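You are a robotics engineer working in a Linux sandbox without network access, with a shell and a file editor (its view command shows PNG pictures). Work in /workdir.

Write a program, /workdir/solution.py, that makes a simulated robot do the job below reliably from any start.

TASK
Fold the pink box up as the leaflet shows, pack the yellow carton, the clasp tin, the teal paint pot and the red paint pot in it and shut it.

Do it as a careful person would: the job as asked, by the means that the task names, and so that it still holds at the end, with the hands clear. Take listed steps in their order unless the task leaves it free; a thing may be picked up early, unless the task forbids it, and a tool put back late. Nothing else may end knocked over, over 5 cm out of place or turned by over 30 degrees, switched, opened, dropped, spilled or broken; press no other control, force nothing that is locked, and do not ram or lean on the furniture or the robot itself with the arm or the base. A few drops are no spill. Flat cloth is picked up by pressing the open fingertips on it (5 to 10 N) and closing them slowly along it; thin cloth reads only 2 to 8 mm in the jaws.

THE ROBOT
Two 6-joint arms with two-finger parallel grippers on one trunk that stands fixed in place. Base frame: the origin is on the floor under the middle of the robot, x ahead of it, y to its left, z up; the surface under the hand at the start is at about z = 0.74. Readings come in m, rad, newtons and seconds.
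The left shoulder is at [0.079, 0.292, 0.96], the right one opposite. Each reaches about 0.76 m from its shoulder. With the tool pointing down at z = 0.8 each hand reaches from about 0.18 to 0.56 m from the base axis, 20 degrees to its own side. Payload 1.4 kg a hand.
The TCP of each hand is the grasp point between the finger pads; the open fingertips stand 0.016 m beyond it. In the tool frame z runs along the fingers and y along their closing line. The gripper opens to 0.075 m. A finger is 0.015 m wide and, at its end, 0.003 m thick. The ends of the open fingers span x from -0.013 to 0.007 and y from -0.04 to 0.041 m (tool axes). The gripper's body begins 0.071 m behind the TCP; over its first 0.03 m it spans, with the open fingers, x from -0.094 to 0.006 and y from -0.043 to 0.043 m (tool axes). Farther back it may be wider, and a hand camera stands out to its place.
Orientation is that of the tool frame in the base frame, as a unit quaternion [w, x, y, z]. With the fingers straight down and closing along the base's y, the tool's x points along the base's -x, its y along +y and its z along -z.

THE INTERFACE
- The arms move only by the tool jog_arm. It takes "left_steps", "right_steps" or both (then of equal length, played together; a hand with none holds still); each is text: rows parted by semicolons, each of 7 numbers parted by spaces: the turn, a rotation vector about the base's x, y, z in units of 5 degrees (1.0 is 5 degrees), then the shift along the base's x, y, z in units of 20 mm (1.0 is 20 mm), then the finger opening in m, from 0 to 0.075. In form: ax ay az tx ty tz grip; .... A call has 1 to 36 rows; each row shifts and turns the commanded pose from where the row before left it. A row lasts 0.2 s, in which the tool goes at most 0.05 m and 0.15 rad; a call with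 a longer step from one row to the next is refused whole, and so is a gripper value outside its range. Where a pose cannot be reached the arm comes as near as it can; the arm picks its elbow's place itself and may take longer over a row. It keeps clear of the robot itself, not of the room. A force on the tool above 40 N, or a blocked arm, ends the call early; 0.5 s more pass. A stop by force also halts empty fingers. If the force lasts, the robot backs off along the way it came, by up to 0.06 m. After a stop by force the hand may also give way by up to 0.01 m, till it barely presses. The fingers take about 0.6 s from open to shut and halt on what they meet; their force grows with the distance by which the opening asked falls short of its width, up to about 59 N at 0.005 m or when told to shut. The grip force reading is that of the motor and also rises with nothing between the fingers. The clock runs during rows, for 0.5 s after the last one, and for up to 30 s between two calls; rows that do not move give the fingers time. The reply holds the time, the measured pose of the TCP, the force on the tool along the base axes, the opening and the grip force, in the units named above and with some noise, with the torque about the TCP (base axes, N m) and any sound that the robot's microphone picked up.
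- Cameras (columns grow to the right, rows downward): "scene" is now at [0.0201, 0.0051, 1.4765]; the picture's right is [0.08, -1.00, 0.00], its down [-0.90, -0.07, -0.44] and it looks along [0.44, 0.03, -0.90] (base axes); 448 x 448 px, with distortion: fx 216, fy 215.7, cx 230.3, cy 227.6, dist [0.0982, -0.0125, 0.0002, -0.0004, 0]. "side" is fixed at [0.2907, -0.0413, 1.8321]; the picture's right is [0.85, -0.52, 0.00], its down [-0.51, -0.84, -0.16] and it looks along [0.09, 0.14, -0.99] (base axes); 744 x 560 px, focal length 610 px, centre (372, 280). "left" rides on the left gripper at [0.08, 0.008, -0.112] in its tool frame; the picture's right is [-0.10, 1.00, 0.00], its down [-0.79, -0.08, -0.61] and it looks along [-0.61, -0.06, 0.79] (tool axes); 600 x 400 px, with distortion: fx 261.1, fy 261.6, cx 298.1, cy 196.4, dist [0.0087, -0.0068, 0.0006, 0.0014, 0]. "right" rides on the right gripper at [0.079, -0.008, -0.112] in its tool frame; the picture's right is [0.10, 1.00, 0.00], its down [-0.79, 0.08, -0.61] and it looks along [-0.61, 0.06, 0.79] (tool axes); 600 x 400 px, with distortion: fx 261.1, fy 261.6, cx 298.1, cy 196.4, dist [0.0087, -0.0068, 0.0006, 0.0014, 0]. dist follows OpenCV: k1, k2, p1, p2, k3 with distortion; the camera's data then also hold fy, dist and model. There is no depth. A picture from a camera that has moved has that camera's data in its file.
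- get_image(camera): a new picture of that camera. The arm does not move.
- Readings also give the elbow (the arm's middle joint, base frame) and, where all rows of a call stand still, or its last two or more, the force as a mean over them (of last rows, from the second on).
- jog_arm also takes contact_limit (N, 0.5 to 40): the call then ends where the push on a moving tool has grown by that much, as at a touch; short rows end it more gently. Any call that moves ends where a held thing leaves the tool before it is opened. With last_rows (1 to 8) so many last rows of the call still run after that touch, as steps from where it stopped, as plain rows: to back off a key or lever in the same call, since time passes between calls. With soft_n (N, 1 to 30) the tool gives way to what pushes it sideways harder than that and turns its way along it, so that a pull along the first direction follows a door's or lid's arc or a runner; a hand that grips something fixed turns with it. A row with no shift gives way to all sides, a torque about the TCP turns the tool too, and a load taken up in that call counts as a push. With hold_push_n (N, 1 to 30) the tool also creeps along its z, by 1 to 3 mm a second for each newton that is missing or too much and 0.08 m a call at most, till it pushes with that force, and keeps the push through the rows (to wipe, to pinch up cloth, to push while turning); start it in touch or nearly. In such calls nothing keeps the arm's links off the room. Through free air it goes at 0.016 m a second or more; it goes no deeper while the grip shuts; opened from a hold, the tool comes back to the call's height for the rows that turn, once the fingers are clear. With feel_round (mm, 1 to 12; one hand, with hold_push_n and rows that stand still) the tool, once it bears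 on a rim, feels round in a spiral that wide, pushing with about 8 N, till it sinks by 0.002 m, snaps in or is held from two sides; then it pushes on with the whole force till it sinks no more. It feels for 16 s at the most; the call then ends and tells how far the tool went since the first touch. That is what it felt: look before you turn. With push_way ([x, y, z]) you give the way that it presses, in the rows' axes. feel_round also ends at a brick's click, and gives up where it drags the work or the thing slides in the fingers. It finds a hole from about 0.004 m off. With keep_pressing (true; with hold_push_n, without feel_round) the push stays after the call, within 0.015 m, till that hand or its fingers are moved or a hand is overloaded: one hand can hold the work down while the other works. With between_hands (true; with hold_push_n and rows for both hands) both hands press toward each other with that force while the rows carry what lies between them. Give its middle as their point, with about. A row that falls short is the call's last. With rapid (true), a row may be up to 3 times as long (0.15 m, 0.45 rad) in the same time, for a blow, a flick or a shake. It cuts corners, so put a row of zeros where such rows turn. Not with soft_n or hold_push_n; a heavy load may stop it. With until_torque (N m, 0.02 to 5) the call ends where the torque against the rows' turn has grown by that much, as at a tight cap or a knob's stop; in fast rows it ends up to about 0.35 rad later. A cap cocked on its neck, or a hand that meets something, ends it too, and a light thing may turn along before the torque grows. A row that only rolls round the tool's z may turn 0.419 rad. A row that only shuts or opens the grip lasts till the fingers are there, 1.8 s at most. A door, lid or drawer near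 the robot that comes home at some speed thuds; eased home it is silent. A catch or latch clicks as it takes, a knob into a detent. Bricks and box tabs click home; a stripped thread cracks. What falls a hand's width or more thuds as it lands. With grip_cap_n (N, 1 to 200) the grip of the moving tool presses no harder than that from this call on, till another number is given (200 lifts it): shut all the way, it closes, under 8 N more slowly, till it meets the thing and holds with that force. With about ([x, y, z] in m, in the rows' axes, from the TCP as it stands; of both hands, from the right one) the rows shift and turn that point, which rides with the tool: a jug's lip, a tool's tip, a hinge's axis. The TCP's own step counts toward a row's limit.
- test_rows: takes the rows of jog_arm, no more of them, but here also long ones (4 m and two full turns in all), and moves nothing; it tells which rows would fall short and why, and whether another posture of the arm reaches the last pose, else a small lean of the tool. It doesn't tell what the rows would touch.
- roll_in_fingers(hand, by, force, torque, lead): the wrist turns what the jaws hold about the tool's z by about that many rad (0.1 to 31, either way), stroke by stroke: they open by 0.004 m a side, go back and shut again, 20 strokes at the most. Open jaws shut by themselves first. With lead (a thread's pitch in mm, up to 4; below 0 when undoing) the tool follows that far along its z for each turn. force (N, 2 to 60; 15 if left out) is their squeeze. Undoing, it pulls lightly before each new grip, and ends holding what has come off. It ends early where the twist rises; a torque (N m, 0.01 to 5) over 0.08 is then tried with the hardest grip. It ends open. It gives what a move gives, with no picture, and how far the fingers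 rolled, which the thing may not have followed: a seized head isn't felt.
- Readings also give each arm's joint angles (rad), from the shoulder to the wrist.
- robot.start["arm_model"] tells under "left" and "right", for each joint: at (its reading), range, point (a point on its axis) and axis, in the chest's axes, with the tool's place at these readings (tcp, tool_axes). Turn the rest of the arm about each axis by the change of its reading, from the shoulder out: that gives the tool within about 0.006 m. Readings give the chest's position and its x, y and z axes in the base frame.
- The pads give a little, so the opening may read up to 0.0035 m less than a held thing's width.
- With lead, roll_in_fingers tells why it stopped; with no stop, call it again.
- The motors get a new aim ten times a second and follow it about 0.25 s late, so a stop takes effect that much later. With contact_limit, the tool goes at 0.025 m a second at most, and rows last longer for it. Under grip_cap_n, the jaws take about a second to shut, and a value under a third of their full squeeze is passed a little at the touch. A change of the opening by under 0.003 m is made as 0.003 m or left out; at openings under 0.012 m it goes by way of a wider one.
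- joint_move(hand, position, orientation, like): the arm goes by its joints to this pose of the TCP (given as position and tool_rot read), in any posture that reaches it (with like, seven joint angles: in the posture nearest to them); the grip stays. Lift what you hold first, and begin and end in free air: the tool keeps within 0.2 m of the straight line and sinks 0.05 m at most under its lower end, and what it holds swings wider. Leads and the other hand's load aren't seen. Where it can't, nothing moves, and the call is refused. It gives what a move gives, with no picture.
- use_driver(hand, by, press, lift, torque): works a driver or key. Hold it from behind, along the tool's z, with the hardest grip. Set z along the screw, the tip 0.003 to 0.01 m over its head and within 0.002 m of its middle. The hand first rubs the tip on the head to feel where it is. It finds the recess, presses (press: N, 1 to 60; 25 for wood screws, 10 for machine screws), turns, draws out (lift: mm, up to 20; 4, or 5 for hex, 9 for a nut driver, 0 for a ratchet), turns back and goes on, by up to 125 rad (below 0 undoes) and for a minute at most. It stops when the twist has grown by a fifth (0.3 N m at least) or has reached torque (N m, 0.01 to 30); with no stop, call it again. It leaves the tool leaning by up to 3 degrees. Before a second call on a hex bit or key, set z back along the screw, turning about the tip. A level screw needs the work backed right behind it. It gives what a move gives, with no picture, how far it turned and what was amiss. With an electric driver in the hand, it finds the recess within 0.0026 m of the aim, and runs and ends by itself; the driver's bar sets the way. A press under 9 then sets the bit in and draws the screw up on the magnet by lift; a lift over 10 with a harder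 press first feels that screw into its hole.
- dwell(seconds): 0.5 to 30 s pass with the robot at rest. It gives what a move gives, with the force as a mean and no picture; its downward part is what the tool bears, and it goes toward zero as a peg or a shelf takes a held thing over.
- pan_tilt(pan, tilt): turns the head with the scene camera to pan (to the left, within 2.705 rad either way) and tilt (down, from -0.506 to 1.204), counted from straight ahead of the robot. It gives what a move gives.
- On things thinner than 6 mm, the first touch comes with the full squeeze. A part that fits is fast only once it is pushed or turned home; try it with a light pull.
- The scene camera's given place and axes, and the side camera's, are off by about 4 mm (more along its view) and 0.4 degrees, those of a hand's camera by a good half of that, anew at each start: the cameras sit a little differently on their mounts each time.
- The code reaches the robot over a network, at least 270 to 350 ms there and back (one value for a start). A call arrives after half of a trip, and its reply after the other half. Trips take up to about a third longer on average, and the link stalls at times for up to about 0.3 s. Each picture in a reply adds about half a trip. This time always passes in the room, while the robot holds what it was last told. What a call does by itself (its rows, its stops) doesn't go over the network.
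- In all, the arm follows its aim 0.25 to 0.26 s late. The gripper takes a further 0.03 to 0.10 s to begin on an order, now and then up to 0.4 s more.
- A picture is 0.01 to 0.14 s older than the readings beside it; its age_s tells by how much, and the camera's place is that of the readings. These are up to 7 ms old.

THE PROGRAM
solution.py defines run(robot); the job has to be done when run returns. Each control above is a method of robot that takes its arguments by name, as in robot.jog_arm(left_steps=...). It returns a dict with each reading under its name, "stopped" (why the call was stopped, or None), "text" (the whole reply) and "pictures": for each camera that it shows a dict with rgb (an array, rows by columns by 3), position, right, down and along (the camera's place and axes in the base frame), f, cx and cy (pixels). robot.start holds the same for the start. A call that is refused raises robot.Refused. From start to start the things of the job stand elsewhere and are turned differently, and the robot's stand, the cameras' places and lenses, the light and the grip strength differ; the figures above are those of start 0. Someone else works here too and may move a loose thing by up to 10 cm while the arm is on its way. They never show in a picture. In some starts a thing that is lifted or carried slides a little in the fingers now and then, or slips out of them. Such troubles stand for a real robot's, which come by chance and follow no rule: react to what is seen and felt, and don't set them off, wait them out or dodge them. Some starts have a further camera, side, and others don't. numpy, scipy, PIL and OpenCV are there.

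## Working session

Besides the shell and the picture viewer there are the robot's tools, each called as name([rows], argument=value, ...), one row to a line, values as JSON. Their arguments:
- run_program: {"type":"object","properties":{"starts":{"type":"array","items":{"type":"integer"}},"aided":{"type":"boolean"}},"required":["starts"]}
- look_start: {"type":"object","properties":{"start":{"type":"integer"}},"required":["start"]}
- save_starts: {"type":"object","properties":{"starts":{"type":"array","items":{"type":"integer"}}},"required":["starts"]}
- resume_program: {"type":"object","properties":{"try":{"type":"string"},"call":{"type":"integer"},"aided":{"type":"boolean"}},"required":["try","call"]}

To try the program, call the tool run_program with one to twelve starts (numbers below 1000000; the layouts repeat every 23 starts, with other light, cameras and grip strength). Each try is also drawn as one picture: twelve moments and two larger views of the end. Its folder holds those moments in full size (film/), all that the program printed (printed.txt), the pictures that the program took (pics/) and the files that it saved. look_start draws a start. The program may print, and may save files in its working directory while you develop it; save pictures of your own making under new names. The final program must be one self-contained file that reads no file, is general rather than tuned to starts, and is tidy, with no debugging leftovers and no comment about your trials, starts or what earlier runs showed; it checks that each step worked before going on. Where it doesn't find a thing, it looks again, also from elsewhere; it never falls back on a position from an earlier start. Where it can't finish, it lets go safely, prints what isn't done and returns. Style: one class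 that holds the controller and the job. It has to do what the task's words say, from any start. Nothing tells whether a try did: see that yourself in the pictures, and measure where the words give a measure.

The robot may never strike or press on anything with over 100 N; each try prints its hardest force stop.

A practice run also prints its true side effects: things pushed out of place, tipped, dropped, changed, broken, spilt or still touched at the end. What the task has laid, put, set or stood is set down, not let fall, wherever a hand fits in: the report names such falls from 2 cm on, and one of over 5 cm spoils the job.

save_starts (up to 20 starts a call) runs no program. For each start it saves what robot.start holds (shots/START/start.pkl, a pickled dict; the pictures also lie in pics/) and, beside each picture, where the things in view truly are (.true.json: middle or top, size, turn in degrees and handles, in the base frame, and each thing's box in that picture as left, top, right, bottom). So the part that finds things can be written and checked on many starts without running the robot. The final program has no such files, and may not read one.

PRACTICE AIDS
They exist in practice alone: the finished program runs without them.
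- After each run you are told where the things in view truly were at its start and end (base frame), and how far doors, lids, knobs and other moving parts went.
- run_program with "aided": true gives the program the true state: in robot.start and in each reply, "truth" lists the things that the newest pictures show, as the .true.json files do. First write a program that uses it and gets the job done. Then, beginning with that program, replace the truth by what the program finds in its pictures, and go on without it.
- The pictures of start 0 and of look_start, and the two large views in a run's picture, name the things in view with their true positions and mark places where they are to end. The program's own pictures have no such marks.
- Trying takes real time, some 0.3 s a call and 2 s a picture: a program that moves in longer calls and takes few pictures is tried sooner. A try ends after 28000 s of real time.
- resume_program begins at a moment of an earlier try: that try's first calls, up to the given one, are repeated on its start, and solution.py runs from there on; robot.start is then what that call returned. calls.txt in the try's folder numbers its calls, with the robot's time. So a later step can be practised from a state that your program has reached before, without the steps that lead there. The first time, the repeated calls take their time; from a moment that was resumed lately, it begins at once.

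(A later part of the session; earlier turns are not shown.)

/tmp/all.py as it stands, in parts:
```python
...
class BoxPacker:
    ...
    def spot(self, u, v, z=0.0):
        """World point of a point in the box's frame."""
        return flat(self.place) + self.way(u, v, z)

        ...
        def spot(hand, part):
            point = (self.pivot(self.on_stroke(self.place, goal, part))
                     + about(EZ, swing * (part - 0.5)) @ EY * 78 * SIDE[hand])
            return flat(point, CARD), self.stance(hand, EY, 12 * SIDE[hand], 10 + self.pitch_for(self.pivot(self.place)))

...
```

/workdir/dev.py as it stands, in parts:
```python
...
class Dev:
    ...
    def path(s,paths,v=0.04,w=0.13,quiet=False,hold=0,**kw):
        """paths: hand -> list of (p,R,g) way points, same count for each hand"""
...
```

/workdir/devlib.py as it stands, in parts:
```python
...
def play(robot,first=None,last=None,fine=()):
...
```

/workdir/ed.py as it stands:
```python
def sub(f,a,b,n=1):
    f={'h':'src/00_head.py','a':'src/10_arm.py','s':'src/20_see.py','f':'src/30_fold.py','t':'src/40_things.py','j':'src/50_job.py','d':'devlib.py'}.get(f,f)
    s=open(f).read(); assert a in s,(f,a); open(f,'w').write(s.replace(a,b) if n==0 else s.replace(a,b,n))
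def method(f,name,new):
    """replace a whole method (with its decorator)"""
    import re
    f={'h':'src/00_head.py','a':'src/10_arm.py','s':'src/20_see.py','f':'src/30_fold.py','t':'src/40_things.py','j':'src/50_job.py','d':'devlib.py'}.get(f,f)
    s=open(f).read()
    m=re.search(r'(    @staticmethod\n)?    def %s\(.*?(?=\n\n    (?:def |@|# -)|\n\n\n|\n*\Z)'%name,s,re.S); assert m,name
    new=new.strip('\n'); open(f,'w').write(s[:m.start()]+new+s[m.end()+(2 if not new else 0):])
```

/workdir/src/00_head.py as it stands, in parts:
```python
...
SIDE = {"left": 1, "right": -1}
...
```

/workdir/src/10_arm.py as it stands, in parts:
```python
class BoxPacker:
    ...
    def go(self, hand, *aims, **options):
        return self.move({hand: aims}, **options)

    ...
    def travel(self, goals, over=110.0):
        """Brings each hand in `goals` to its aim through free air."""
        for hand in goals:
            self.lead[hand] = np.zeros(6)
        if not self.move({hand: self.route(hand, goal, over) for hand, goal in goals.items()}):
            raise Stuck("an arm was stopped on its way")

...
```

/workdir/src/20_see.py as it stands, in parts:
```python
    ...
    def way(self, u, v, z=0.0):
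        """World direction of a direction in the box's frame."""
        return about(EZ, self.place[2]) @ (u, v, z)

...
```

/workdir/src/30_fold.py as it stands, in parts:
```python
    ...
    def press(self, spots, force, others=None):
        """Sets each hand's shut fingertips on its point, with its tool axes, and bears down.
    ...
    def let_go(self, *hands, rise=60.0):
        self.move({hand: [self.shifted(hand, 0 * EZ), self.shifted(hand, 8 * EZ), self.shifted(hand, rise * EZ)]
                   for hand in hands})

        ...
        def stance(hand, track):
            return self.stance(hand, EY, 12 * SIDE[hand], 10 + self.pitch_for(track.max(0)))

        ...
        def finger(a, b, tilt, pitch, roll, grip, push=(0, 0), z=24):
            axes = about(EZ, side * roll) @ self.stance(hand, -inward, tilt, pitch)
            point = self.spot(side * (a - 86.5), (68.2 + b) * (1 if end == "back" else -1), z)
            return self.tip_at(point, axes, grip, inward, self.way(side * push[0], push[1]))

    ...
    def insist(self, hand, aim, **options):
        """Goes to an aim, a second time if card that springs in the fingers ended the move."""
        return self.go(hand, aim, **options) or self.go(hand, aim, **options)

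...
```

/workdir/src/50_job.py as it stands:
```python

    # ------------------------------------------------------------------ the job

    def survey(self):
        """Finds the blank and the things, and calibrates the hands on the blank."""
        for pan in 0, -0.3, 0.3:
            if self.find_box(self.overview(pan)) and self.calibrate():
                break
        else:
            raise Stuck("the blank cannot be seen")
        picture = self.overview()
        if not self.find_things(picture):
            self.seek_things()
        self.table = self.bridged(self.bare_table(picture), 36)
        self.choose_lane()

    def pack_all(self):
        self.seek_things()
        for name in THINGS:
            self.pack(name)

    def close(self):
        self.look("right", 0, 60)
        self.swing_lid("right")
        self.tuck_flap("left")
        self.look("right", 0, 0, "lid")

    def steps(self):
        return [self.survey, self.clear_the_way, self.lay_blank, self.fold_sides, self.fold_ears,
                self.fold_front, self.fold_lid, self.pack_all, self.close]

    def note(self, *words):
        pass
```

```bash
cd /workdir; grep -c click runs/053_start*/log.txt; for s in 39 29; do echo == $s; grep -n "LOOK\|MARK\|>>\|note" runs/053_start$s/log.txt | cut -c1-200; done
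```

```text
runs/053_start23/log.txt:0
runs/053_start27/log.txt:1
runs/053_start29/log.txt:0
runs/053_start33/log.txt:1
runs/053_start35/log.txt:0
runs/053_start39/log.txt:0
runs/053_start43/log.txt:0
runs/053_start44/log.txt:0
== 39
24:== MARK survey call 44 t93  | 513 8 1 y89 t0
26:   note seen red paint pot [340.5 217.5   0. ] 0.8 5.7 T [344. 213. 101.]
28:   note seen red paint pot [340.  217.5   0. ] 0.81 0.5 T [344. 213. 101.]
39:   note seen teal paint pot [500.5 256.    0. ] 0.75 5.59 T [ 504.  250. -113.]
42:   note seen teal paint pot [501. 255.   0.] 0.75 1.12 T [ 504.  250. -113.]
53:   note seen yellow carton [ 268.5 -181.5  -32. ] 0.78 5.1 T [ 270. -183.  -33.]
55:   note seen yellow carton [ 246. -265.  -35.] 0.49 86.48 T [ 248. -268.  -35.]
62:   note seen clasp tin [ 377.5 -195.     0. ] 0.65 6.1 T [ 379. -196. -104.]
64:   note seen clasp tin [ 376.  -195.5    0. ] 0.64 1.58 T [ 379. -196. -104.]
75:== MARK clear_the_way call 97 t178  | 513 8 1 y89 t0
83:   LOOK #105 False share 0.07 [473.2 -43.8  39.9] err [-65.8 -65.8 -46.1] 
88:   LOOK #112 True share 0.98 [542.4  26.2  85.8] err [ 3.4  4.2 -0.2] 
97:   LOOK #121 True share 0.99 [501.3  -9.1  76.4] err [2.3 2.9 0.4] 
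105:   LOOK #129 False share 0.25 [461.9 -58.3  31.4] err [ -5.1 -14.3 -14.6] 
110:   LOOK #136 True share 0.99 [469.3 -40.5  45.7] err [ 2.3  3.5 -0.3] 
118:   LOOK #144 True share 0.99 [433.2 -63.8   5.3] err [1.2 2.2 0.3] 
122:   >> #148 right hand out of reach, approached as far as the arm can: row 21 (row 21: the arm would meet the robot's body; short by 0.005 m and 0.0 rad)
127:   LOOK #152 True share 0.98 [404.9 -57.8 -28. ] err [-1.1  3.2 -0. ] 
137:   LOOK #162 False share 0.25 [373.8 -19.7 -68.3] err [  0.8  21.3 -14.3] 
142:   LOOK #169 True share 0.97 [371.2 -38.2 -54.1] err [-1.8  2.8 -0.1] 
152:   LOOK #179 True share 0.99 [369.7  -7.4 -80.9] err [-1.3  2.6  0.1] 
162:   LOOK #189 True share 0.99 [373.9  -0.  -88.7] err [-2.1  3.   0.3] 
163:== MARK lay_blank call 190 t382  | 376 -3 2 y-89 t0
193:   LOOK #220 True share 0.99 [374.   -0.5 -88.5] err [-2.   2.5  0.5] LS 2/1 RS 0/-0
223:   LOOK #250 True share 0.99 [373.5  -0.8 -88.5] err [-1.5  2.2  0.5] LS 2/1 RS 0/-0
253:   LOOK #280 True share 0.99 [371.8  -0.9 -87.9] err [-2.2  3.1  0.1] LS 8/7 RS 11/12
289:   LOOK #316 True share 0.98 [371.7  -1.3 -88. ] err [-1.3  2.7  0. ] LS 8/6 RS 77/77
310:   LOOK #337 True share 0.98 [372.4  -8.8 -87.6] err [-0.6  2.2  0.4] LS 79/79 RS 77/77
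311:== MARK fold_sides call 338 t719 LS=79 RS=77 | 373 -11 1 y-88 t0
372:   LOOK #399 True share 0.65 [371.3   0.1 -88.8] err [9.3 2.1 0.2] RFE 14/28 RBE 103/86 LFE 71/81 LBE 38/16
409:   LOOK #436 True share 0.93 [360.8  -0.3 -89. ] err [-0.2  1.7 -0. ] RFE 77/79 RBE 90/86 LFE 80/81 LBE 43/21
428:   LOOK #455 True share 0.87 [357.2  -0.  -89. ] err [-1.8  3.   0. ] RFE 79/79 RBE 88/86 LFE 82/81 LBE 88/83
429:== MARK fold_ears call 456 t923 LS=75 RS=77 LFE=81 RFE=79 LBE=83 RBE=86 | 359 -3 1 y-89 t0
440:   LOOK #467 True share 0.90 [405.4  -0.6 -44.3] err [-2.6  3.4  0.7] 
441:   >> #468 right hand out of reach, approached as far as the arm can: row 22 (row 22: the arm would meet the robot's body; short by 0.028 m and 0.0 rad)
== 29
24:== MARK survey call 44 t92  | 420 -22 1 y-106 t0
26:   note seen teal paint pot [545.5 125.    0. ] 0.78 2.55 T [553. 125. 108.]
28:   note seen teal paint pot [593.  146.5   0. ] 0.66 52.14 T [601. 147. 109.]
30:   note seen teal paint pot [594. 148.   0.] 0.79 1.8 T [601. 147. 109.]
43:   note seen clasp tin [ 515.  -282.5    0. ] 0.61 1.0 T [ 523. -281.  -56.]
45:   note seen clasp tin [ 514.5 -281.5    0. ] 0.59 1.12 T [ 523. -281.  -56.]
54:== MARK clear_the_way call 74 t140  | 420 -22 1 y-106 t0
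62:   LOOK #82 False share 0.08 [378.1 -29.9 -91.8] err [-17.9   4.1   2.2] 
67:   LOOK #89 False share 0.27 [387.1 -33.6 -94.2] err [-8.9  0.4 -0.2] 
```

```bash
cd /workdir; for s in 23 27 33 35 43 44; do echo == $s; grep -n "LOOK" runs/053_start$s/log.txt | cut -c1-150; done
```

```text
== 23
70:   LOOK #90 True share 0.87 [383.2 -13.6 -73.4] err [3.2 0.4 0.6] 
78:   LOOK #98 True share 0.88 [374.1  -3.8 -89.7] err [4.1 0.2 0.3] 
97:   LOOK #117 True share 0.92 [372.3  -3.7 -89.7] err [3.3 0.3 0.3] LS 17/21 RS 15/13
123:   LOOK #143 True share 0.94 [371.8  -4.  -89.7] err [ 2.8 -0.   0.3] LS 68/68 RS 81/80
136:   LOOK #156 True share 0.92 [370.7  -4.4 -89.7] err [ 1.7 -0.4  0.3] LS 80/80 RS 81/80
184:   LOOK #204 True share 0.75 [370.6  -1.7 -90.4] err [ 1.6  2.3 -0.4] RFE 95/78 RBE 79/84 LFE 80/79 LBE 83/84
191:   LOOK #211 True share 0.68 [402.3   4.3 -44.3] err [1.3 0.3 0.7] 
== 27
85:   LOOK #105 True share 0.90 [496.7 -14.1  66.7] err [-0.3 -1.1 -0.3] 
93:   LOOK #113 True share 0.96 [463.  -61.5  23. ] err [-1.  -1.5 -0. ] 
102:   LOOK #121 False share 0.11 [397.8 -54.9 -23.8] err [-55.2  25.1 -34.8] 
107:   LOOK #128 True share 0.96 [449.4 -80.2  11.1] err [-3.6 -0.2  0.1] 
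116:   LOOK #137 True share 0.96 [401.3 -63.7 -31.8] err [-2.7 -1.7  0.2] 
125:   LOOK #146 True share 0.96 [373.9 -24.5 -73.8] err [-3.1 -0.5  0.2] 
135:   LOOK #156 True share 0.95 [374.2  -4.6 -89.3] err [-2.8 -0.6 -0.3] 
158:   LOOK #179 True share 0.97 [372.4  -3.8 -89.4] err [-4.6 -0.8 -0.4] LS 24/21 RS 19/13
196:   LOOK #217 True share 0.91 [371.6  -4.3 -89.6] err [-5.4 -1.3  0.4] LS 80/81 RS 80/80
255:   LOOK #276 True share 0.79 [370.9  -3.4 -90.1] err [-5.1  0.6 -0.1] RFE 79/78 RBE 76/83 LFE 79/78 LBE 85/86
267:   LOOK #288 True share 0.90 [401.4  -1.6 -44.3] err [-5.6 -1.6  0.7] 
311:   LOOK #330 True share 0.96 [352.   -3.  -90.4] err [-5.  -1.   0.6] BW 17/17
342:   LOOK #361 True share 0.97 [352.2  -0.8 -90.3] err [-3.8 -1.8  0.7] RW 102/98 LW 103/99
356:   LOOK #375 True share 0.86 [ 395.1   57.7 -179.2] err [-6.9  1.7  0.8] BW 15/15
371:   LOOK #390 True share 0.90 [ 394.    57.  -179.3] err [-7.  -1.   0.7] FL 49/47
447:   LOOK #468 True share 0.83 [ 396.2   60.4 -179.6] err [-4.8  2.4  0.4] 
== 33
63:   LOOK #83 True share 0.97 [379.5  51.5 -74. ] err [-2.5  5.5 -0. ] 
71:   LOOK #91 True share 0.98 [375.6  39.8 -88.3] err [-2.4  3.8  0.7] 
94:   LOOK #114 True share 0.97 [373.4  41.1 -88.6] err [-2.6  4.1  0.4] LS 19/21 RS 17/14
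123:   LOOK #143 True share 0.96 [371.7  48.1 -88.4] err [-2.3  4.1  0.6] LS 69/70 RS 80/79
137:   LOOK #157 True share 0.96 [371.2  46.6 -88.1] err [-2.8  3.6 -0.1] LS 80/80 RS 80/79
190:   LOOK #210 True share 0.88 [370.1  48.4 -88.2] err [-2.9  5.4 -0.2] RFE 79/80 RBE 80/82 LFE 80/80 LBE 81/80
201:   LOOK #221 True share 0.83 [403.9  41.5 -44.5] err [-2.1  3.5  0.5] 
242:   LOOK #259 True share 0.86 [350.1  43.2 -90.3] err [-2.9  4.2  0.7] BW 16/16
275:   LOOK #291 True share 0.97 [352.7  42.2 -89.8] err [-2.3  3.2  0.2] RW -2/1 LW 102/98
291:   LOOK #307 True share 0.94 [353.3  42.5 -89.9] err [-2.7  3.5  0.1] RW 102/99 LW 101/98
303:   LOOK #319 True share 0.90 [ 400.9  106.4 -179.9] err [  -5.1    5.4 -359.9] BW 13/14
316:   LOOK #332 True share 0.89 [ 400.3  103.3 -180.2] err [  -4.7    2.3 -360.2] FL 56/52
== 35
72:   LOOK #92 True share 0.97 [413.8 -62.9 -38.6] err [-6.2 -2.9  0.4] 
80:   LOOK #100 True share 0.96 [382.  -23.8 -79.1] err [-6.  -1.8 -0.1] 
88:   LOOK #108 True share 0.99 [377.8 -11.2 -88.6] err [-5.2 -2.2  0.4] 
108:   LOOK #128 True share 0.99 [375.4  -8.8 -88.8] err [-6.6 -2.8  0.2] LS 19/21 RS 19/14
137:   LOOK #157 True share 0.95 [374.4  -5.8 -88.7] err [-7.6 -2.8  0.3] LS 80/80 RS 81/82
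183:   LOOK #203 True share 0.76 [372.8  -8.8 -87.8] err [-9.2 -5.8  1.2] RFE 95/79 RBE 80/83 LFE 96/78 LBE 75/82
192:   LOOK #212 True share 0.86 [401.9  -5.4 -44.7] err [-9.1 -4.4  0.3] 
== 43
77:   LOOK #97 False share 0.06 [370.8 -41.  -93.6] err [-41.2  28.    2.4] 
82:   LOOK #104 True share 0.94 [406.4 -66.6 -95.9] err [-5.6  2.4  0.1] 
90:   LOOK #112 True share 0.92 [388.8 -50.1 -92.2] err [-5.2  1.9 -0.2] 
112:   LOOK #134 True share 0.93 [387.2 -49.6 -92.3] err [-4.8  1.4 -0.3] LS 21/21 RS 13/13
145:   LOOK #167 True share 0.87 [386.4 -45.  -92.5] err [-5.6  1.  -0.5] LS 79/78 RS 83/82
195:   LOOK #217 True share 0.78 [386.6 -47.2 -91.7] err [-4.4 -1.2  0.3] RFE 79/79 RBE 81/81 LFE 78/78 LBE 81/83
205:   LOOK #227 True share 0.89 [403.  -34.7 -44.8] err [-5.  -0.7  0.2] 
== 44
64:   LOOK #84 True share 0.99 [375.  -60.7 -69.2] err [ 4.  -1.7 -0.2] 
71:   LOOK #91 True share 0.98 [375.1 -38.1 -89. ] err [ 5.1 -0.1 -0. ] 
92:   LOOK #112 True share 0.98 [371.6 -38.8 -88.8] err [ 3.6 -0.8  0.2] LS 25/21 RS 14/13
122:   LOOK #142 True share 0.93 [371.4 -35.9 -89.4] err [ 3.4  0.1 -0.4] LS 80/80 RS 83/82
171:   LOOK #191 True share 0.90 [370.8 -34.8 -89.7] err [ 2.8  1.2 -0.7] RFE 80/79 RBE 79/82 LFE 85/84 LBE 83/83
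178:   LOOK #198 True share 0.89 [401.1 -32.9 -45.2] err [2.1 0.1 0.8] 
```

```bash
cd /workdir; sed -n '76,84p;89,106p;163,192p' runs/053_start39/log.txt | cut -c1-260
```

```text
#98 t182 travel<press<slide l tip [ 47.6 151.1  11.9] err [-2.4  1.1 -0.6] F [1 1 2] w0 r tip [-106.7  -95.2   12. ] err [ 1.3 -0.2 -0.5] F [0 1 2] w0  | 513 8 1 y89 t0
#99 t183 settle<press<slide l tip [ 49.7 150.3  12.1] err [-0.3  0.3 -0.4] F [1 3 1] w0  | 513 8 1 y89 t0
#100 t185 press<slide<lay_blank l tip [ 51.6 149.4   1. ] err [ 1.4 -0.6 -1.5] F [ 0  1 10] w0 r tip [-106.7  -97.8    1.5] err [ 1.3 -2.7 -1.1] F [ 1  0 12] w0  | 513 8 1 y89 t0
#101 t190 slide<lay_blank l tip [92.9 99.2  1. ] err [ 4.2 -5.  -1.5] F [1 8 8] w0 r tip [-201.5   63.6   -2.5] err [-2.1  5.5 -4.7] F [ 1 -6  5] w0  | 540 22 2 y86 t0
#102 t192 let_go<slide<lay_blank l tip [ 90.2 103.   61.4] err [ 1.7 -1.5 -1.1] F [-1  0 -2] w0 r tip [-200.9   58.6   63.5] err [-1.6  0.7  1.1] F [ 1  0 -4] w0  | 539 22 2 y86 t0
#103 t195 travel<park<look l tip [ 54.9 387.  264.7] err [ 1.8  0.3 -0.2] F [ 1 -2  0] w0  | 539 22 2 y86 t0
#104 t198 travel<look<lay_blank r tip [-17.7  44.7 150.3] err [0.7 0.1 0.7] F [-9  1 -1] w0  | 539 22 2 y86 t0
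   LOOK #105 False share 0.07 [473.2 -43.8  39.9] err [-65.8 -65.8 -46.1] 
#106 t202 travel<park<overview r tip [-317.7  -33.8  266.4] err [ 0.  -0.8  1.4] F [ 2 -1  1] w0  | 539 22 2 y86 t0
#113 t216 travel<press<slide l tip [ 98.5 195.1  14.3] err [0.6 0.1 1.8] F [0 0 2] w0 r tip [-108.4    0.1   14.1] err [-0.3  0.1  1.7] F [0 0 3] w0  | 539 22 2 y86 t0
#114 t217 settle<press<slide l tip [ 98.6 194.3  13.1] err [ 0.6 -0.7  0.6] F [ 1 -1  0] w0 r tip [-107.5    1.5   12.4] err [ 0.5  1.5 -0.1] F [-2  2  2] w0  | 539 22 2 y86 t0
#115 t218 settle<press<slide r tip [-108.2   -0.6   12.3] err [-0.3 -0.5 -0.2] F [-2  3  2] w0  | 539 22 2 y86 t0
#116 t220 press<slide<lay_blank l tip [ 99.7 196.    0.7] err [ 1.6  0.9 -1.8] F [ 1 -1 11] w0 r tip [-109.6    0.3    0.7] err [-1.4  0.2 -1.7] F [-3  6 18] w0  | 540 23 1 y86 t0
#117 t223 slide<lay_blank l tip [ 93.2 218.5   1. ] err [-2.   5.  -1.5] F [ 2 -7 10] w0 r tip [-155.1   77.5   -0.2] err [-1.  -0.7 -2.7] F [ 3 -5  7] w0  | 499 -12 1 y77 t0
#118 t225 let_go<slide<lay_blank l tip [ 94.7 214.   60.4] err [-0.7  0.8 -2.1] F [ 1  0 -2] w0 r tip [-154.5   77.2   61.6] err [-0.5 -1.1 -0.8] F [ 0  0 -2] w0  | 499 -12 2 y76 t0
#119 t228 travel<park<look l tip [208.3 319.7 265.3] err [2.1 0.7 0.3] F [ 1 -1  0] w0  | 499 -12 2 y76 t0
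#120 t230 travel<look<lay_blank r tip [-10.3  68.9 157.9] err [-0.2  0.3  0. ] F [-6  4 -2] w0  | 499 -12 2 y76 t0
   LOOK #121 True share 0.99 [501.3  -9.1  76.4] err [2.3 2.9 0.4] 
#122 t234 travel<press<slide l tip [ 97.9 194.8  13.4] err [-0.2 -0.1  0.9] F [1 1 2] w0 r tip [-108.6   -0.1   14.5] err [-0.6 -0.   2. ] F [1 0 2] w0  | 499 -12 2 y76 t0
#123 t235 settle<press<slide r tip [-108.8   -0.    11.9] err [-0.7 -0.  -0.6] F [-1  5  1] w0  | 499 -12 2 y76 t0
#124 t237 press<slide<lay_blank l tip [ 98.3 195.9   1.7] err [ 0.2  0.9 -0.8] F [0 3 9] w0 r tip [-108.9    0.1    0.4] err [-0.8  0.1 -2.1] F [ 1 -2 12] w0  | 499 -12 1 y76 t0
#125 t242 slide<lay_blank l tip [165.1  67.4   2. ] err [  6.2 -18.5  -0.8] F [0 5 1] w0 r tip [-124.7  108.6    0.6] err [-0.2 -1.  -1.9] F [-1 -6 12] w0  | 467 -44 2 y46 t0
#126 t244 let_go<slide<lay_blank l tip [160.4  87.8  62.2] err [ 1.9  0.9 -0.3] F [ 0  1 -3] w0 r tip [-123.5  108.9   62.4] err [ 1.  -0.6 -0. ] F [-3  2  1] w0  | 467 -44 2 y46 t0
#127 t247 travel<park<look l tip [-20.9 390.7 264.9] err [ 1.5  0.5 -0.1] F [ 2 -2  1] w0  | 467 -44 2 y46 t0
#128 t249 travel<look<lay_blank r tip [-22.8  41.1 150.7] err [0.5 1.3 1.1] F [-7  0 -2] w0  | 467 -44 2 y46 t0
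   LOOK #129 False share 0.25 [461.9 -58.3  31.4] err [ -5.1 -14.3 -14.6] 
#130 t253 travel<park<overview r tip [-285.5 -102.4  264.3] err [ 2.8  0.2 -0.7] F [ 2 -1  2] w0  | 467 -44 2 y46 t0
== MARK lay_blank call 190 t382  | 376 -3 2 y-89 t0
#191 t385 travel<press<start_side l tip [-103.8    5.9   10. ] err [-4.1  5.5 -2.5] F [-1 -2  2] w0 r tip [104.1 -39.3   1.7] err [  3.2 -37.   -9.8] F [ 0 -1  2] w75  | 376 -3 2 y-89 t0
#192 t386 settle<press<start_side l tip [-99.9   1.3  11.5] err [-0.3  1.2 -1. ] F [ 0  0 -1] w0 r tip [104.2 -21.2  11.1] err [  3.5 -19.7  -0.4] F [-1  1 -3] w75  | 376 -3 2 y-89 t0
#193 t388 settle<press<start_side l tip [-100.4    0.1   12.6] err [-0.9  0.2  0.1] F [0 2 0] w0 r tip [105.9 -13.6  13.6] err [  5.  -12.8   2.2] F [ 0 -1 -3] w75  | 376 -3 2 y-89 t0
#194 t388 settle<press<start_side r tip [102.9  -5.1  15.3] err [ 2.1 -4.8  4. ] F [ 2 -4  2] w75  | 376 -3 2 y-89 t0
#195 t390 press<start_side<fold_sides l tip [-103.3    0.5   -1.9] err [-3.5  0.4 -4.3] F [-1 -1 24] w0  | 376 -3 2 y-89 t0
#196 t396 start_side<fold_sides r tip [52.7 -1.4 91.5] err [-24.2  -1.4   6.1] F [ 0  1 -1] w75  | 376 -3 1 y-89 t0
#197 t398 start_side<fold_sides r tip [102.6  -5.   15.6] err [ 1.9 -4.7  4.2] F [-2  1  2] w75  | 376 -3 1 y-89 t0
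#198 t404 start_side<fold_sides r tip [53.6 -1.5 91.2] err [-23.4  -1.4   5.8] F [ 0  1 -2] w75  | 376 -3 2 y-89 t0
#199 t406 start_side<fold_sides r tip [102.   -5.2  15.1] err [ 1.3 -4.9  3.8] F [1 1 2] w75  | 376 -3 2 y-89 t0
#200 t412 start_side<fold_sides r tip [53.6 -0.6 91.9] err [-23.3  -0.5   6.5] F [-2  5 -1] w75  | 376 -3 1 y-89 t0
#201 t414 start_side<fold_sides r tip [102.3  -5.7  15.1] err [ 1.6 -5.4  3.8] F [ 0 -1  2] w75  | 376 -3 1 y-89 t0
#202 t420 start_side<fold_sides r tip [54.1 -1.2 91.2] err [-22.8  -1.2   5.8] F [ 0  0 -3] w75  | 376 -3 1 y-89 t0
#203 t422 start_side<fold_sides r tip [103.1  -4.6  14.3] err [ 2.4 -4.3  3. ] F [-1 -1  2] w75  | 376 -3 1 y-89 t0
#204 t426 start_side<fold_sides r tip [88.2 -7.2 76.7] err [ 3.2 -6.7  2.7] F [-2  4 -2] w75  | 376 -3 1 y-89 t0
#205 t429 start_side<fold_sides r tip [ 12.8 -11.9 178.9] err [  2.8 -11.6   5.9] F [ 2 -5 -1] w75  | 376 -3 1 y-89 t0
#206 t431 start_side<fold_sides r tip [86.8 -5.4 74.6] err [ 1.1 -5.   4.7] F [-1 -1  2] w75  | 376 -3 1 y-89 t0
#207 t433 start_side<fold_sides l tip [-98.8  -1.9  32.4] err [ 0.6 -1.8 -0.1] F [ 0  0 -2] w0 r tip [122.6  -7.1  27.5] err [ 8.7 -6.6  0.2] F [0 1 0] w75  | 376 -3 2 y-89 t0
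#208 t435 travel<press<start_side r tip [104.5 -39.2   2.8] err [  4.7 -36.8  -9.8] F [-1 -1  3] w0 l tip [-103.3    5.2    9.7] err [-2.5  4.9 -1.6] F [ 0 -1  3] w75  | 376 -3 2 y-89 t0
#209 t436 settle<press<start_side r tip [105.2 -25.3  10.4] err [  5.5 -23.7  -2.1] F [ 0 -2 -2] w0 l tip [-101.6    2.4   10.5] err [-0.9  2.3 -0.9] F [ 2  4 -1] w75  | 376 -3 2 y-89 t0
#210 t438 settle<press<start_side r tip [103.6 -11.3  16.2] err [  3.9 -10.5   3.7] F [-1  5 -2] w0 l tip [-102.5   -2.5   10.3] err [-1.8 -2.4 -1.1] F [ 1  3 -3] w75  | 376 -3 2 y-89 t0
#211 t439 settle<press<start_side r tip [102.6  -7.9  14.8] err [ 3.  -7.4  2.3] F [-1  1  1] w0 l tip [-100.     0.2   12.3] err [0.6 0.2 1. ] F [ 0 -1  1] w75  | 376 -3 2 y-89 t0
#212 t440 press<start_side<fold_sides r tip [108.8  -7.2  -2.1] err [ 8.6 -6.8 -4.4] F [-1 -1 21] w0  | 376 -3 2 y-89 t0
#213 t444 start_side<fold_sides l tip [-88.5   4.4  66.4] err [-9.6  4.1 -5.5] F [-3  5 -1] w75 LS=4 RS=12 BW=4 | 376 -5 20 y-89 t12
#214 t447 start_side<fold_sides l tip [ -4.    1.1 168.2] err [1.3 1.1 0.5] F [-3 -6 -1] w75 LS=1 RS=-0 BW=0 | 376 -3 1 y-89 t0
#215 t449 start_side<fold_sides l tip [-71.2   4.   73.3] err [7.3 3.9 4.8] F [0 0 2] w75  | 376 -3 1 y-89 t0
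#216 t451 start_side<fold_sides r tip [103.7  -8.9  33.7] err [ 3.9 -8.3  1.3] F [-1  0 -2] w0 l tip [-112.4    1.3   29. ] err [0.9 1.2 1.3] F [ 1  2 -1] w75  | 376 -3 2 y-89 t0
#217 t453 let_go<fold_sides l tip [-113.7    2.5   87.3] err [-0.4  2.4 -0.3] F [ 1 -1 -2] w75 r tip [102.  -11.   93.5] err [  2.3 -10.4   1. ] F [ 0  1 -3] w0  | 376 -3 2 y-89 t0
#218 t456 travel<park<look l tip [-286.6 -105.5  260.6] err [-3.7  6.  -4.4] F [1 1 2] w75  | 376 -3 2 y-89 t0
#219 t458 travel<look<fold_sides r tip [ -4.8 -51.4 134. ] err [  1.8 -35.6  -8.4] F [ 0 -1  0] w0  | 376 -3 2 y-89 t0
```

```bash
cd /workdir; sed -n '71,88p' runs/053_start44/log.txt | cut -c1-260; sed -n '94,100p' runs/053_start27/log.txt | cut -c1-260;  sed -n '70,78p' runs/053_start43/log.txt | cut -c1-260; sed -n '55,62p' runs/053_start29/log.txt | cut -c1-260
```

```text
   LOOK #91 True share 0.98 [375.1 -38.1 -89. ] err [ 5.1 -0.1 -0. ] 
== MARK lay_blank call 92 t172  | 370 -38 2 y-89 t0
#93 t175 travel<press<start_side l tip [-99.8   2.3  13.3] err [-0.3  2.1  0.8] F [-1  0  2] w0 r tip [100.5  -1.3  12. ] err [-0.1 -1.4  0.6] F [ 1 -4  1] w75  | 370 -38 2 y-89 t0
#94 t176 settle<press<start_side l tip [-99.3   0.3  11.9] err [ 0.2  0.3 -0.6] F [0 1 1] w0  | 370 -38 2 y-89 t0
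#95 t178 press<start_side<fold_sides l tip [-103.1   -1.2   -2.7] err [-3.3 -1.2 -5.1] F [ 0  1 25] w0  | 370 -38 2 y-89 t0
#96 t184 start_side<fold_sides r tip [74.3  3.1 84.2] err [-4.4  2.9 -1.1] F [ 8 -1  0] w75 LS=21 RS=5 FW=2 BW=6 | 370 -32 33 y-89 t21
#97 t186 start_side<fold_sides r tip [98.3  0.4 14. ] err [-2.3  0.4  2.7] F [ 1 -1  2] w75 LS=3 RS=1 BW=0 | 370 -38 6 y-89 t3
#98 t190 start_side<fold_sides r tip [83.   2.6 72.5] err [-1.8  2.5 -1.6] F [ 1  2 -3] w75 LS=17 BW=5 | 370 -34 26 y-89 t17
#99 t193 start_side<fold_sides r tip [ 14.1   0.6 168.9] err [ 3.8  0.5 -3.9] F [ 5 -5 -1] w75 LS=48 RS=7 BW=16 | 369 -9 66 y-89 t48
#100 t195 start_side<fold_sides r tip [80.5  0.3 72.6] err [-5.   0.1  2.5] F [-1 -1  3] w75 LS=18 RS=2 BW=4 | 369 -33 28 y-89 t18
#101 t197 start_side<fold_sides l tip [-98.5  -1.6  31.2] err [ 0.9 -1.4 -1.3] F [ 0  1 -2] w0 r tip [113.2  -0.9  29.3] err [-0.2 -0.8  1.7] F [ 0 -2  1] w75 LS=15 BW=0 | 369 -37 1 y-89 t0
#102 t199 travel<press<start_side r tip [97.5  1.  13.9] err [-2.   1.   1.4] F [0 0 2] w0 l tip [-102.2    0.7   11.3] err [-1.6  0.7 -0.1] F [0 0 2] w75  | 369 -37 1 y-89 t0
#103 t200 settle<press<start_side r tip [99.1 -0.  12.4] err [-0.4 -0.  -0.1] F [ 0 -3  1] w0 l tip [-101.5    0.5   11.2] err [-0.8  0.5 -0.1] F [-3 -3  1] w75  | 369 -37 1 y-89 t0
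#104 t202 press<start_side<fold_sides r tip [102.9   0.4  -2.3] err [ 3.2  0.3 -4.7] F [-1 -1 26] w0 RS=-0 | 369 -37 1 y-89 t0
#105 t205 start_side<fold_sides l tip [-77.4   3.   70.6] err [ 0.8  2.9 -1.7] F [-1  4 -4] w75 LS=31 RS=11 BW=4 | 369 -39 18 y-89 t11
#106 t209 start_side<fold_sides l tip [-13.2   1.3 163.6] err [-7.3  1.1 -3.9] F [-6 -4 -1] w75 LS=37 RS=42 BW=13 | 369 -60 59 y-89 t42
#107 t211 start_side<fold_sides l tip [-73.    1.3  69.9] err [5.6 1.2 1.5] F [-2 -6  1] w75 LS=23 RS=14 BW=3 | 369 -40 23 y-89 t14
#108 t213 start_side<fold_sides r tip [99.7 -1.6 30. ] err [ 0.2 -1.5 -2.5] F [ 0  1 -2] w0 l tip [-113.5   -0.6   27.4] err [-0.  -0.6 -0.2] F [ 1  4 -3] w75 LS=21 RS=13 BW=0 | 368 -38 1 y-89 t0
#114 t210 travel<press<slide l tip [  2.3 266.   16. ] err [2.4 0.1 3.5] F [-1  0  3] w0 r tip [   0.3 -141.4   11.6] err [ 0.2 -1.4 -0.9] F [0 0 2] w0  | 464 -60 2 y23 t0
#115 t211 settle<press<slide l tip [ -0.6 266.1  12.7] err [-0.6  0.1  0.2] F [-1  1  0] w0 r tip [  -0.4 -139.4   11.5] err [-0.5  0.6 -1. ] F [ 2 -2  0] w0  | 464 -60 2 y23 t0
#116 t213 press<slide<lay_blank l tip [ -2.2 267.3   2.4] err [-2.3  1.3 -0.2] F [ 1  1 12] w0 r tip [  -1.9 -139.4    0.2] err [-1.7  0.5 -2.2] F [-3  0 13] w0  | 465 -60 2 y23 t0
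   >> #117 stopped in row 10 (left hand): the force on the tool passed its limit at 40 N (the readings are from after the stop); the commanded pose is now the measured one
#117 t216 slide<lay_blank STOP l tip [ 36.7 247.6   3.5] err [0. 0. 0.] F [-1  0  6] w0 r tip [ -52.4 -139.     3.5] err [0. 0. 0.] F [-3  0  2] w0  | 454 -80 2 y11 t0
#118 t217 let_go<slide<lay_blank l tip [ 36.  252.3  61.3] err [-0.9  4.3 -2.1] F [ 1  0 -3] w0 r tip [ -61.5 -137.4   57.2] err [-8.6  1.4 -5.9] F [ 0  1 -3] w0  | 453 -80 2 y11 t0
#119 t220 travel<park<look l tip [-281.7  245.9  261.8] err [-2.2  4.5 -3.1] F [1 3 1] w0  | 453 -80 2 y11 t0
== MARK clear_the_way call 90 t157  | 438 -89 1 y-101 t0
#91 t161 travel<press<slide l tip [-107.9    0.6   12.2] err [ 0.1  0.5 -0.3] F [-1 -4  2] w0 r tip [ 97.6 194.2  12.6] err [-0.4 -0.7  0.2] F [ 1 -3  2] w0  | 438 -89 1 y-101 t0
#92 t163 press<slide<lay_blank l tip [-109.2   -1.2    0.2] err [-1.1 -1.2 -2.3] F [ 0  3 13] w0 r tip [ 98.1 195.9   1.8] err [ 0.   0.8 -0.7] F [ 0  1 11] w0  | 438 -89 1 y-101 t0
#93 t166 slide<lay_blank l tip [-149.   -94.8   -2.4] err [-2.6 -4.9 -4.8] F [2 4 7] w0 r tip [  0.6 129.2   2.1] err [-18.  -10.3  -0.4] F [-1  1  9] w0  | 412 -69 2 y-96 t0
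#94 t168 let_go<slide<lay_blank l tip [-147.6  -91.6   60.7] err [-1.3 -1.8 -1.8] F [ 0  1 -3] w0 r tip [ 18.4 139.7  62.2] err [-1.6 -0.4 -0.3] F [ 0  0 -2] w0  | 412 -69 2 y-96 t0
#95 t171 travel<park<look l tip [-316.4 -117.9  264. ] err [-1.4 -1.4 -1. ] F [0 2 1] w0  | 412 -69 2 y-96 t0
#96 t174 travel<look<lay_blank r tip [ -8.2   5.3 144. ] err [-0.5 -0.1  1.8] F [ 4 -5 -1] w0  | 412 -69 2 y-96 t0
   LOOK #97 False share 0.06 [370.8 -41.  -93.6] err [-41.2  28.    2.4] 
#98 t178 travel<park<overview r tip [ 245.4 -115.8  265.6] err [0.4 0.8 0.7] F [0 2 3] w0  | 412 -69 2 y-96 t0
#75 t143 travel<press<slide l tip [-108.5    1.1   13.8] err [-0.4  1.   1.3] F [ 0 -2  3] w0 r tip [ 98.8 192.   12.5] err [ 0.8 -2.9  0.1] F [1 0 2] w0  | 420 -22 1 y-106 t0
#76 t144 settle<press<slide l tip [-108.    -0.8   11.8] err [ 0.  -0.8 -0.7] F [0 0 0] w0 r tip [ 98.5 195.2  12.8] err [0.5 0.2 0.3] F [0 0 0] w0  | 420 -22 1 y-106 t0
#77 t146 press<slide<lay_blank l tip [-108.7   -1.4    0.5] err [-0.6 -1.4 -2. ] F [ 0 -3 12] w0 r tip [ 99.1 196.4   2.4] err [ 1.   1.4 -0.1] F [ 2 -4 16] w0  | 422 -22 1 y-106 t0
#78 t149 slide<lay_blank l tip [-80.1 -61.6   0.7] err [ 1.5  2.5 -1.9] F [-2  7 10] w0 r tip [ 59.  176.    2.5] err [-7.4 -1.3 -0.2] F [ 3  2 12] w0  | 396 -34 1 y-94 t0
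#79 t151 let_go<slide<lay_blank l tip [-81.5 -65.   59.2] err [ 0.3 -0.7 -3.3] F [ 0  0 -3] w0 r tip [ 66.7 177.   60.9] err [-0.1 -0.4 -1.7] F [ 1 -2 -1] w0  | 396 -34 2 y-94 t0
#80 t154 travel<park<look l tip [-312.5 -122.4  263.6] err [-0.9  0.  -1.3] F [2 3 1] w0  | 396 -34 2 y-94 t0
#81 t157 travel<look<lay_blank r tip [ -6.6   5.3 142.1] err [-0.  -1.  -0.1] F [ 5 -6 -2] w0  | 396 -34 2 y-94 t0
   LOOK #82 False share 0.08 [378.1 -29.9 -91.8] err [-17.9   4.1   2.2] 
```

```bash
cd /workdir; cat > /tmp/e.py <<'EOF'
from ed import *
method('f','latch','''
    def latch(self, hand):
        """Squeezes the double wall and slides down it, which sets the tabs in their slots; then presses them home."""
        finger, self.clicks = partial(self.at_front, hand), 0
        for force in 14, 20, 26:
            for aim in finger(-50, 10, 0, 20, (2, 0)), finger(-60, 15, 0):
                self.insist(hand, aim, speed=40, grip_cap_n=200)
            self.go(hand, finger(-60, 15, 0), grip_cap_n=8)
            self.go(hand, finger(-60, 11, 0, 0, (0, -14)), speed=10)
            self.insist(hand, finger(-60, 12, 0), grip_cap_n=200)
            self.insist(hand, finger(-38, 12, 0, 56))
            self.go(hand, finger(-38, 62, 0, 56))
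            if self.clicks < 2:
                self.press({hand: (self.spot(-30 * SIDE[hand], -68, 48), self.stance(hand, self.way(-SIDE[hand], 0), 10))}, force)
                self.let_go(hand, rise=30)
            if self.clicks >= 2:
                return self.let_go(hand)
            self.travel({hand: finger(-38, 62, 0, 56)})
            self.go(hand, finger(-38, 12, 0, 56), speed=60)
''')
EOF
python /tmp/e.py; cat > solution.py <<'EOF'
import sys; sys.path.insert(0,'/workdir')
from devlib import *
def run(robot):
    play(robot,last='fold_front')
EOF
```

```text
(no output)
```

resume_program(try="053_start43", call=218, aided=true)

```text
start 43: the program ran to its end; ended at 486 s after 38 calls; force stops 0; side effects: kit box left side is still touched; picture: runs/054_start43/film.png
truly, at the start (base frame, m): pink box middle [0.438, -0.089, 0.741], turned -101.0 degrees; yellow carton middle [0.438, -0.274, 0.753], turned -158.0 degrees; pink box inside top [0.44, -0.089, 0.743], turned -101.0 degrees; clasp tin middle [0.557, -0.315, 0.751], turned -36.0 degrees; teal paint pot middle [0.574, 0.114, 0.756], turned 104.0 degrees; red paint pot middle [0.61, 0.053, 0.756], turned 150.0 degrees; price tag middle [0.425, 0.42, 0.765], turned -90.0 degrees; pink clay dish middle [0.34, 0.464, 0.751], turned -90.0 degrees; card holder middle [0.425, 0.42, 0.747], turned -90.0 degrees; stepped side panel middle [0.55, 0.458, 0.854], turned -90.0 degrees; green clay dish middle [0.34, 0.376, 0.751], turned -90.0 degrees; green cat key ring middle [0.33, 0.587, 0.773], turned -90.0 degrees; blue bear key ring middle [0.39, 0.587, 0.773], turned -90.0 degrees; stepped side panel middle [0.55, 0.382, 0.854], turned -90.0 degrees; folded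 t-shirt middle [0.45, -0.613, 0.771], turned -89.0 degrees; folded t-shirt middle [0.441, -0.61, 0.75], turned -91.0 degrees
truly, at the end (base frame, m): pink box middle [0.243, 0.194, 0.987], turned -91.0 degrees; yellow carton middle [0.361, -0.428, 0.753], turned 180.0 degrees; pink box inside top [0.244, 0.194, 0.989], turned -91.0 degrees; clasp tin middle [0.557, -0.315, 0.751], turned -36.0 degrees; teal paint pot middle [0.448, 0.242, 0.756], turned 103.0 degrees; red paint pot middle [0.529, 0.254, 0.756], turned 179.0 degrees; pink box left side middle [0.236, 0.28, 1.007], turned to 91.3 degrees (shut 90.0, open 0.0); pink box left back ear middle [0.303, 0.255, 1.03], turned to 83.1 degrees (shut 90.0, open 0.0); pink box left front ear middle [0.172, 0.252, 0.984], turned to 89.6 degrees (shut 90.0, open 0.0); pink box back wall middle [0.332, 0.193, 1.018], turned to 0.3 degrees (shut 90.0, open 0.0); pink box inner wall middle [0.174, 0.195, 0.988], turned to 97.4 degrees (shut 90.0, open 0.0); pink box wall top middle [0.163, 0.195, 1.007], turned to 81.5 degrees (shut 90.0, open 0.0); pink box front wall middle [0.168, 0.195, 0.984], turned to 89.4 degrees (shut 90.0, open 0.0); pink box right back ear middle [0.303, 0.132, 1.033], turned to 80.3 degrees (shut 90.0, open 0.0); pink box right front ear middle [0.17, 0.136, 0.987], turned to 89.6 degrees (shut 90.0, open 0.0); pink box left lid wing middle [0.419, 0.292, 1.047], turned to 1.2 degrees (shut 90.0, open 0.0)
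truly, parts that move: pink box right front ear turns from 90 (shut) to 0 (open) degrees: -0 at the start, -30.3 to 149.9 on the way, 89.6 at the end; pink box right side turns from 90 (shut) to 0 (open) degrees: 0 at the start, 0 to 147.5 on the way, 88.7 at the end; pink box inner wall turns from 90 (shut) to 0 (open) degrees: 0 at the start, 0 to 109.2 on the way, 97.4 at the end; pink box wall top turns from 90 (shut) to 0 (open) degrees: -0 at the start, -0 to 98.3 on the way, 81.5 at the end; pink box front wall turns from 90 (shut) to 0 (open) degrees: -0 at the start, -0 to 90.7 on the way, 89.4 at the end; pink box left front ear turns from 90 (shut) to 0 (open) degrees: -0 at the start, -10.5 to 148.8 on the way, 89.6 at the end; pink box left side turns from 90 (shut) to 0 (open) degrees: 0 at the start, -0.1 to 139.6 on the way, 91.3 at the end; pink box back wall turns from 90 (shut) to 0 (open) degrees: -0 at the start, -0.2 to 15.3 on the way, 0.3 at the end
fold_front#255 t485
```

```bash
cd /workdir; tail -22 runs/054_start43/log.txt | cut -c1-220
```

```text
#237 t454 roll_front<fold_front r tip [ 38.7 -46.4  39.8] err [0.7 6.3 1.2] F [-2 -5  5] w50 RS=84 LFE=91 WT=65 | 409 -27 1 y-44 t0
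#238 t456 roll_front<fold_front r tip [ 39.1 -47.2  25.8] err [1.1 6.8 0.7] F [-1 -5  4] w41 RS=90 RFE=93 WT=98 | 409 -27 1 y-44 t0
   >> #239 stopped in row 2 (right hand): the held thing left the tool; the commanded pose is now the measured one
#240 t458 move l tip [-94.3  22.6  11.2] err [-6.5  3.2 -2.8] F [-5  2 18] w2 LS=91 RFE=90 IW=48 | 409 -27 1 y-44 t0
#240 t458 roll_front<fold_front STOP r tip [ 39.9 -51.   14.3] err [0.1 0.1 0. ] F [ 0 -1  1] w28  | 409 -27 1 y-44 t0
#241 t460 roll_front<fold_front r tip [ 39.1 -51.   12.8] err [ 1.   5.5 -1.7] F [3 3 4] w28 IW=50 | 409 -27 1 y-44 t0
#242 t461 roll_front<fold_front r tip [ 39.2 -51.2   6.2] err [1.2 5.4 0.3] F [ 0 -5  6] w28 IW=55 | 409 -27 1 y-44 t0
#243 t462 roll_front<fold_front r tip [ 39.3 -50.5   7.1] err [1.2 6.1 1.1] F [-1 -7  2] w28  | 409 -27 2 y-44 t0
#244 t463 latch<fold_front r tip [ 40.  -54.9   8.4] err [ 1.9  4.8 -1.6] F [ 0 -3 -3] w22 FW=89 WT=89 IW=73 | 409 -27 2 y-44 t0
#245 t464 latch<fold_front r tip [ 39.6 -62.3  12.1] err [ 1.4 -2.1 -2.9] F [ 1  4 -7] w9 RS=88 WT=71 IW=109 | 409 -28 3 y-44 t1
#246 t466 latch<fold_front r tip [ 39.4 -62.5  12.5] err [ 1.2 -2.3 -2.5] F [ 0  2 -6] w9  | 409 -28 3 y-44 t1
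#247 t468 latch<fold_front r tip [ 39.4 -62.8   7.4] err [ 1.2 -2.6 -3.6] F [ 0 -2  9] w9 WT=73 IW=107 | 409 -28 1 y-44 t0
#248 t469 latch<fold_front r tip [ 39.6 -62.7   9.5] err [ 1.4 -2.5 -2.5] F [ 1  1 -5] w9  | 409 -28 2 y-44 t0
#249 t471 latch<fold_front r tip [ 39.5 -67.   10.4] err [ 1.3 -0.9 -1.6] F [ 2  5 -1] w56 WT=76 IW=103 | 409 -28 1 y-44 t0
#250 t472 latch<fold_front r tip [ 39.8 -67.5  61.1] err [ 1.6 -1.4 -0.8] F [ 0  0 -2] w56  | 409 -28 1 y-44 t0
#251 t476 travel<press<latch r tip [ 29.2 -67.3  57.9] err [-0.7  0.6 -0.1] F [-1 -4  1] w0 WT=78 IW=101 | 409 -28 1 y-44 t0
   >> #252 heard: click, click
#252 t478 press<latch<fold_front r tip [ 30.6 -67.9  45. ] err [ 0.6  0.  -3. ] F [-1  1 12] w0 WT=82 IW=98 | 409 -28 1 y-44 t0
#253 t479 let_go<latch<fold_front r tip [ 28.8 -69.6  76.5] err [-1.2 -1.6 -1.5] F [ 1  1 -1] w0  | 409 -28 1 y-44 t0
#254 t481 let_go<latch<fold_front r tip [ 28.9 -69.  135.9] err [-1.1 -1.  -2.1] F [ 0  0 -2] w0  | 409 -28 1 y-44 t0
== MARK fold_front call 255 t482 LS=91 RS=89 LFE=90 RFE=90 LBE=83 RBE=80 FW=89 WT=82 IW=97 | 409 -28 1 y-44 t0
#256 t485 travel<park l tip [-330.   119.6  262.3] err [-3.1  0.1 -2.7] F [1 1 3] w2 r tip [  68.8 -276.   264.1] err [ 1.2  2.3 -0.9] F [1 1 1] w0  | 243 194 247 y-91 t19
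```

```bash
cd /workdir; cat > solution.py <<'EOF'
import sys; sys.path.insert(0,'/workdir')
import numpy as np
def run(robot):
    P=lambda r:np.round(1e3*np.array(r['right_position']),1)
    def j(rows):
        r=robot.jog_arm(right_steps=';'.join(rows)); ex=[l for l in r['text'].split('\n') if 'reach' in l or 'stopped' in l]
        print(P(r),r['stopped'],ex); return r
    print(P(robot.start))
    j(['0 0 0 0 0 -1 0.07']*5)
    j(['0 0 0 2 0 0 0.07']*10)
    j(['0 0 0 -2 0 0 0.07']*10)
    j(['0 0 0 2 0 0 0.07']*10+['0 0 0 -2 0 0 0.07']*10)
    j(['0 0 0 0 0 0 0.07']*2)
    j(['0 0 0 -1.5 0 0 0.07']*6+['0 0 0 1.5 0 0 0.07']*6)
    j(['0 0 0 0 0 0 0.07']*2)
    j(['0 0 0 -1.5 0 0 0.07']*6)
    j(['0 0 0 1.5 0 0 0.07']*6)
EOF
```

```text
(no output)
```

run_program(starts=[0], aided=true)

```text
start 0: the program ran to its end; ended at 19 s after 9 calls; force stops 0; side effects: none; picture: runs/055_start0/film.png
truly, at the start (base frame, m): pink box middle [0.428, 0.017, 0.741], turned -59.0 degrees; yellow carton middle [0.317, -0.244, 0.753], turned -25.0 degrees; pink box inside top [0.429, 0.018, 0.743], turned -59.0 degrees; clasp tin middle [0.495, -0.202, 0.751], turned -50.0 degrees; teal paint pot middle [0.39, 0.206, 0.756], turned -142.0 degrees; red paint pot middle [0.271, 0.267, 0.756], turned 106.0 degrees; pink box left side middle [0.372, 0.111, 0.741], turned to 0.0 degrees (shut 90.0, open 0.0); pink box inner wall middle [0.303, -0.058, 0.741], turned to 0.0 degrees (shut 90.0, open 0.0); pink box wall top middle [0.325, -0.045, 0.741], turned to -0.0 degrees (shut 90.0, open 0.0); pink box front wall middle [0.347, -0.032, 0.741], turned to -0.0 degrees (shut 90.0, open 0.0); pink box right front ear middle [0.401, -0.126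, 0.741], turned to -0.0 degrees (shut 90.0, open 0.0); pink box left back ear middle [0.453, 0.158, 0.741], turned to 0.0 degrees (shut 90.0, open 0.0); pink box left front ear middle [0.289, 0.061, 0.741], turned to -0.0 degrees (shut 90.0, open 0.0); pink box right side middle [0.484, -0.077, 0.741], turned to 0.0 degrees (shut 90.0, open 0.0); pink box back wall middle [0.509, 0.065, 0.741], turned to -0.0 degrees (shut 90.0, open 0.0); pink box left lid wing middle [0.537, 0.197, 0.741], turned to 0.0 degrees (shut 90.0, open 0.0)
truly, at the end (base frame, m): pink box middle [0.428, 0.017, 0.741], turned -59.0 degrees; yellow carton middle [0.317, -0.244, 0.753], turned -25.0 degrees; pink box inside top [0.429, 0.018, 0.743], turned -59.0 degrees; clasp tin middle [0.495, -0.202, 0.751], turned -50.0 degrees; teal paint pot middle [0.39, 0.206, 0.756], turned -142.0 degrees; red paint pot middle [0.271, 0.267, 0.756], turned 106.0 degrees; pink box right side middle [0.484, -0.077, 0.741], turned to 0.0 degrees (shut 90.0, open 0.0); pink box right back ear middle [0.564, -0.029, 0.741], turned to 0.0 degrees (shut 90.0, open 0.0); pink box right front ear middle [0.401, -0.126, 0.741], turned to -0.0 degrees (shut 90.0, open 0.0); pink box back wall middle [0.509, 0.065, 0.741], turned to -0.0 degrees (shut 90.0, open 0.0); pink box front wall middle [0.347, -0.032, 0.741], turned to -0.0 degrees (shut 90.0, open 0.0); pink box wall top middle [0.325, -0.045, 0.741], turned to -0.0 degrees (shut 90.0, open 0.0); pink box right lid wing middle [0.638, 0.027, 0.741], turned to 0.0 degrees (shut 90.0, open 0.0); pink box left side middle [0.372, 0.111, 0.741], turned to 0.0 degrees (shut 90.0, open 0.0); pink box inner wall middle [0.303, -0.058, 0.741], turned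 to 0.0 degrees (shut 90.0, open 0.0); pink box left back ear middle [0.453, 0.158, 0.741], turned to 0.0 degrees (shut 90.0, open 0.0)
truly, parts that move: pink box left side turns from 90 (shut) to 0 (open) degrees: 0 at the start, 0 to 0 on the way, 0 at the end; pink box inner wall turns from 90 (shut) to 0 (open) degrees: 0 at the start, 0 to 0 on the way, 0 at the end; pink box wall top turns from 90 (shut) to 0 (open) degrees: -0 at the start, -0 to -0 on the way, -0 at the end; pink box front wall turns from 90 (shut) to 0 (open) degrees: -0 at the start, -0 to -0 on the way, -0 at the end; pink box right front ear turns from 90 (shut) to 0 (open) degrees: -0 at the start, -0 to -0 on the way, -0 at the end; pink box left back ear turns from 90 (shut) to 0 (open) degrees: 0 at the start, 0 to 0 on the way, 0 at the end; pink box left front ear turns from 90 (shut) to 0 (open) degrees: -0 at the start, -0 to -0 on the way, -0 at the end; pink box right side turns from 90 (shut) to 0 (open) degrees: 0 at the start, 0 to 0 on the way, 0 at the end
[322.2 -93.2 952. ]
[322.3 -92.9 853.5] None []
[509.6 -87.7 852.3] None ['right hand out of reach, approached as far as the arm can: row 5 (row 5: joint 4 at its end (1 is at the shoulder); short by 0.027 m and 0.0 rad)']
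[170.  -92.5 851.8] None ["right hand out of reach, approached as far as the arm can: row 9 (row 9: the arm would meet the robot's body; short by 0.036 m and 0.0 rad)"]
[508.6 -87.5 852.2] None ['right hand out of reach, approached as far as the arm can: row 9 (row 9: joint 4 at its end (1 is at the shoulder); short by 0.035 m and 0.0 rad)']
[511.8 -86.1 851.2] None []
[508.3 -87.7 852.9] None []
[512.3 -86.  851.5] None []
[317.6 -92.6 851.9] None []
[506.2 -89.3 852.3] None []
```

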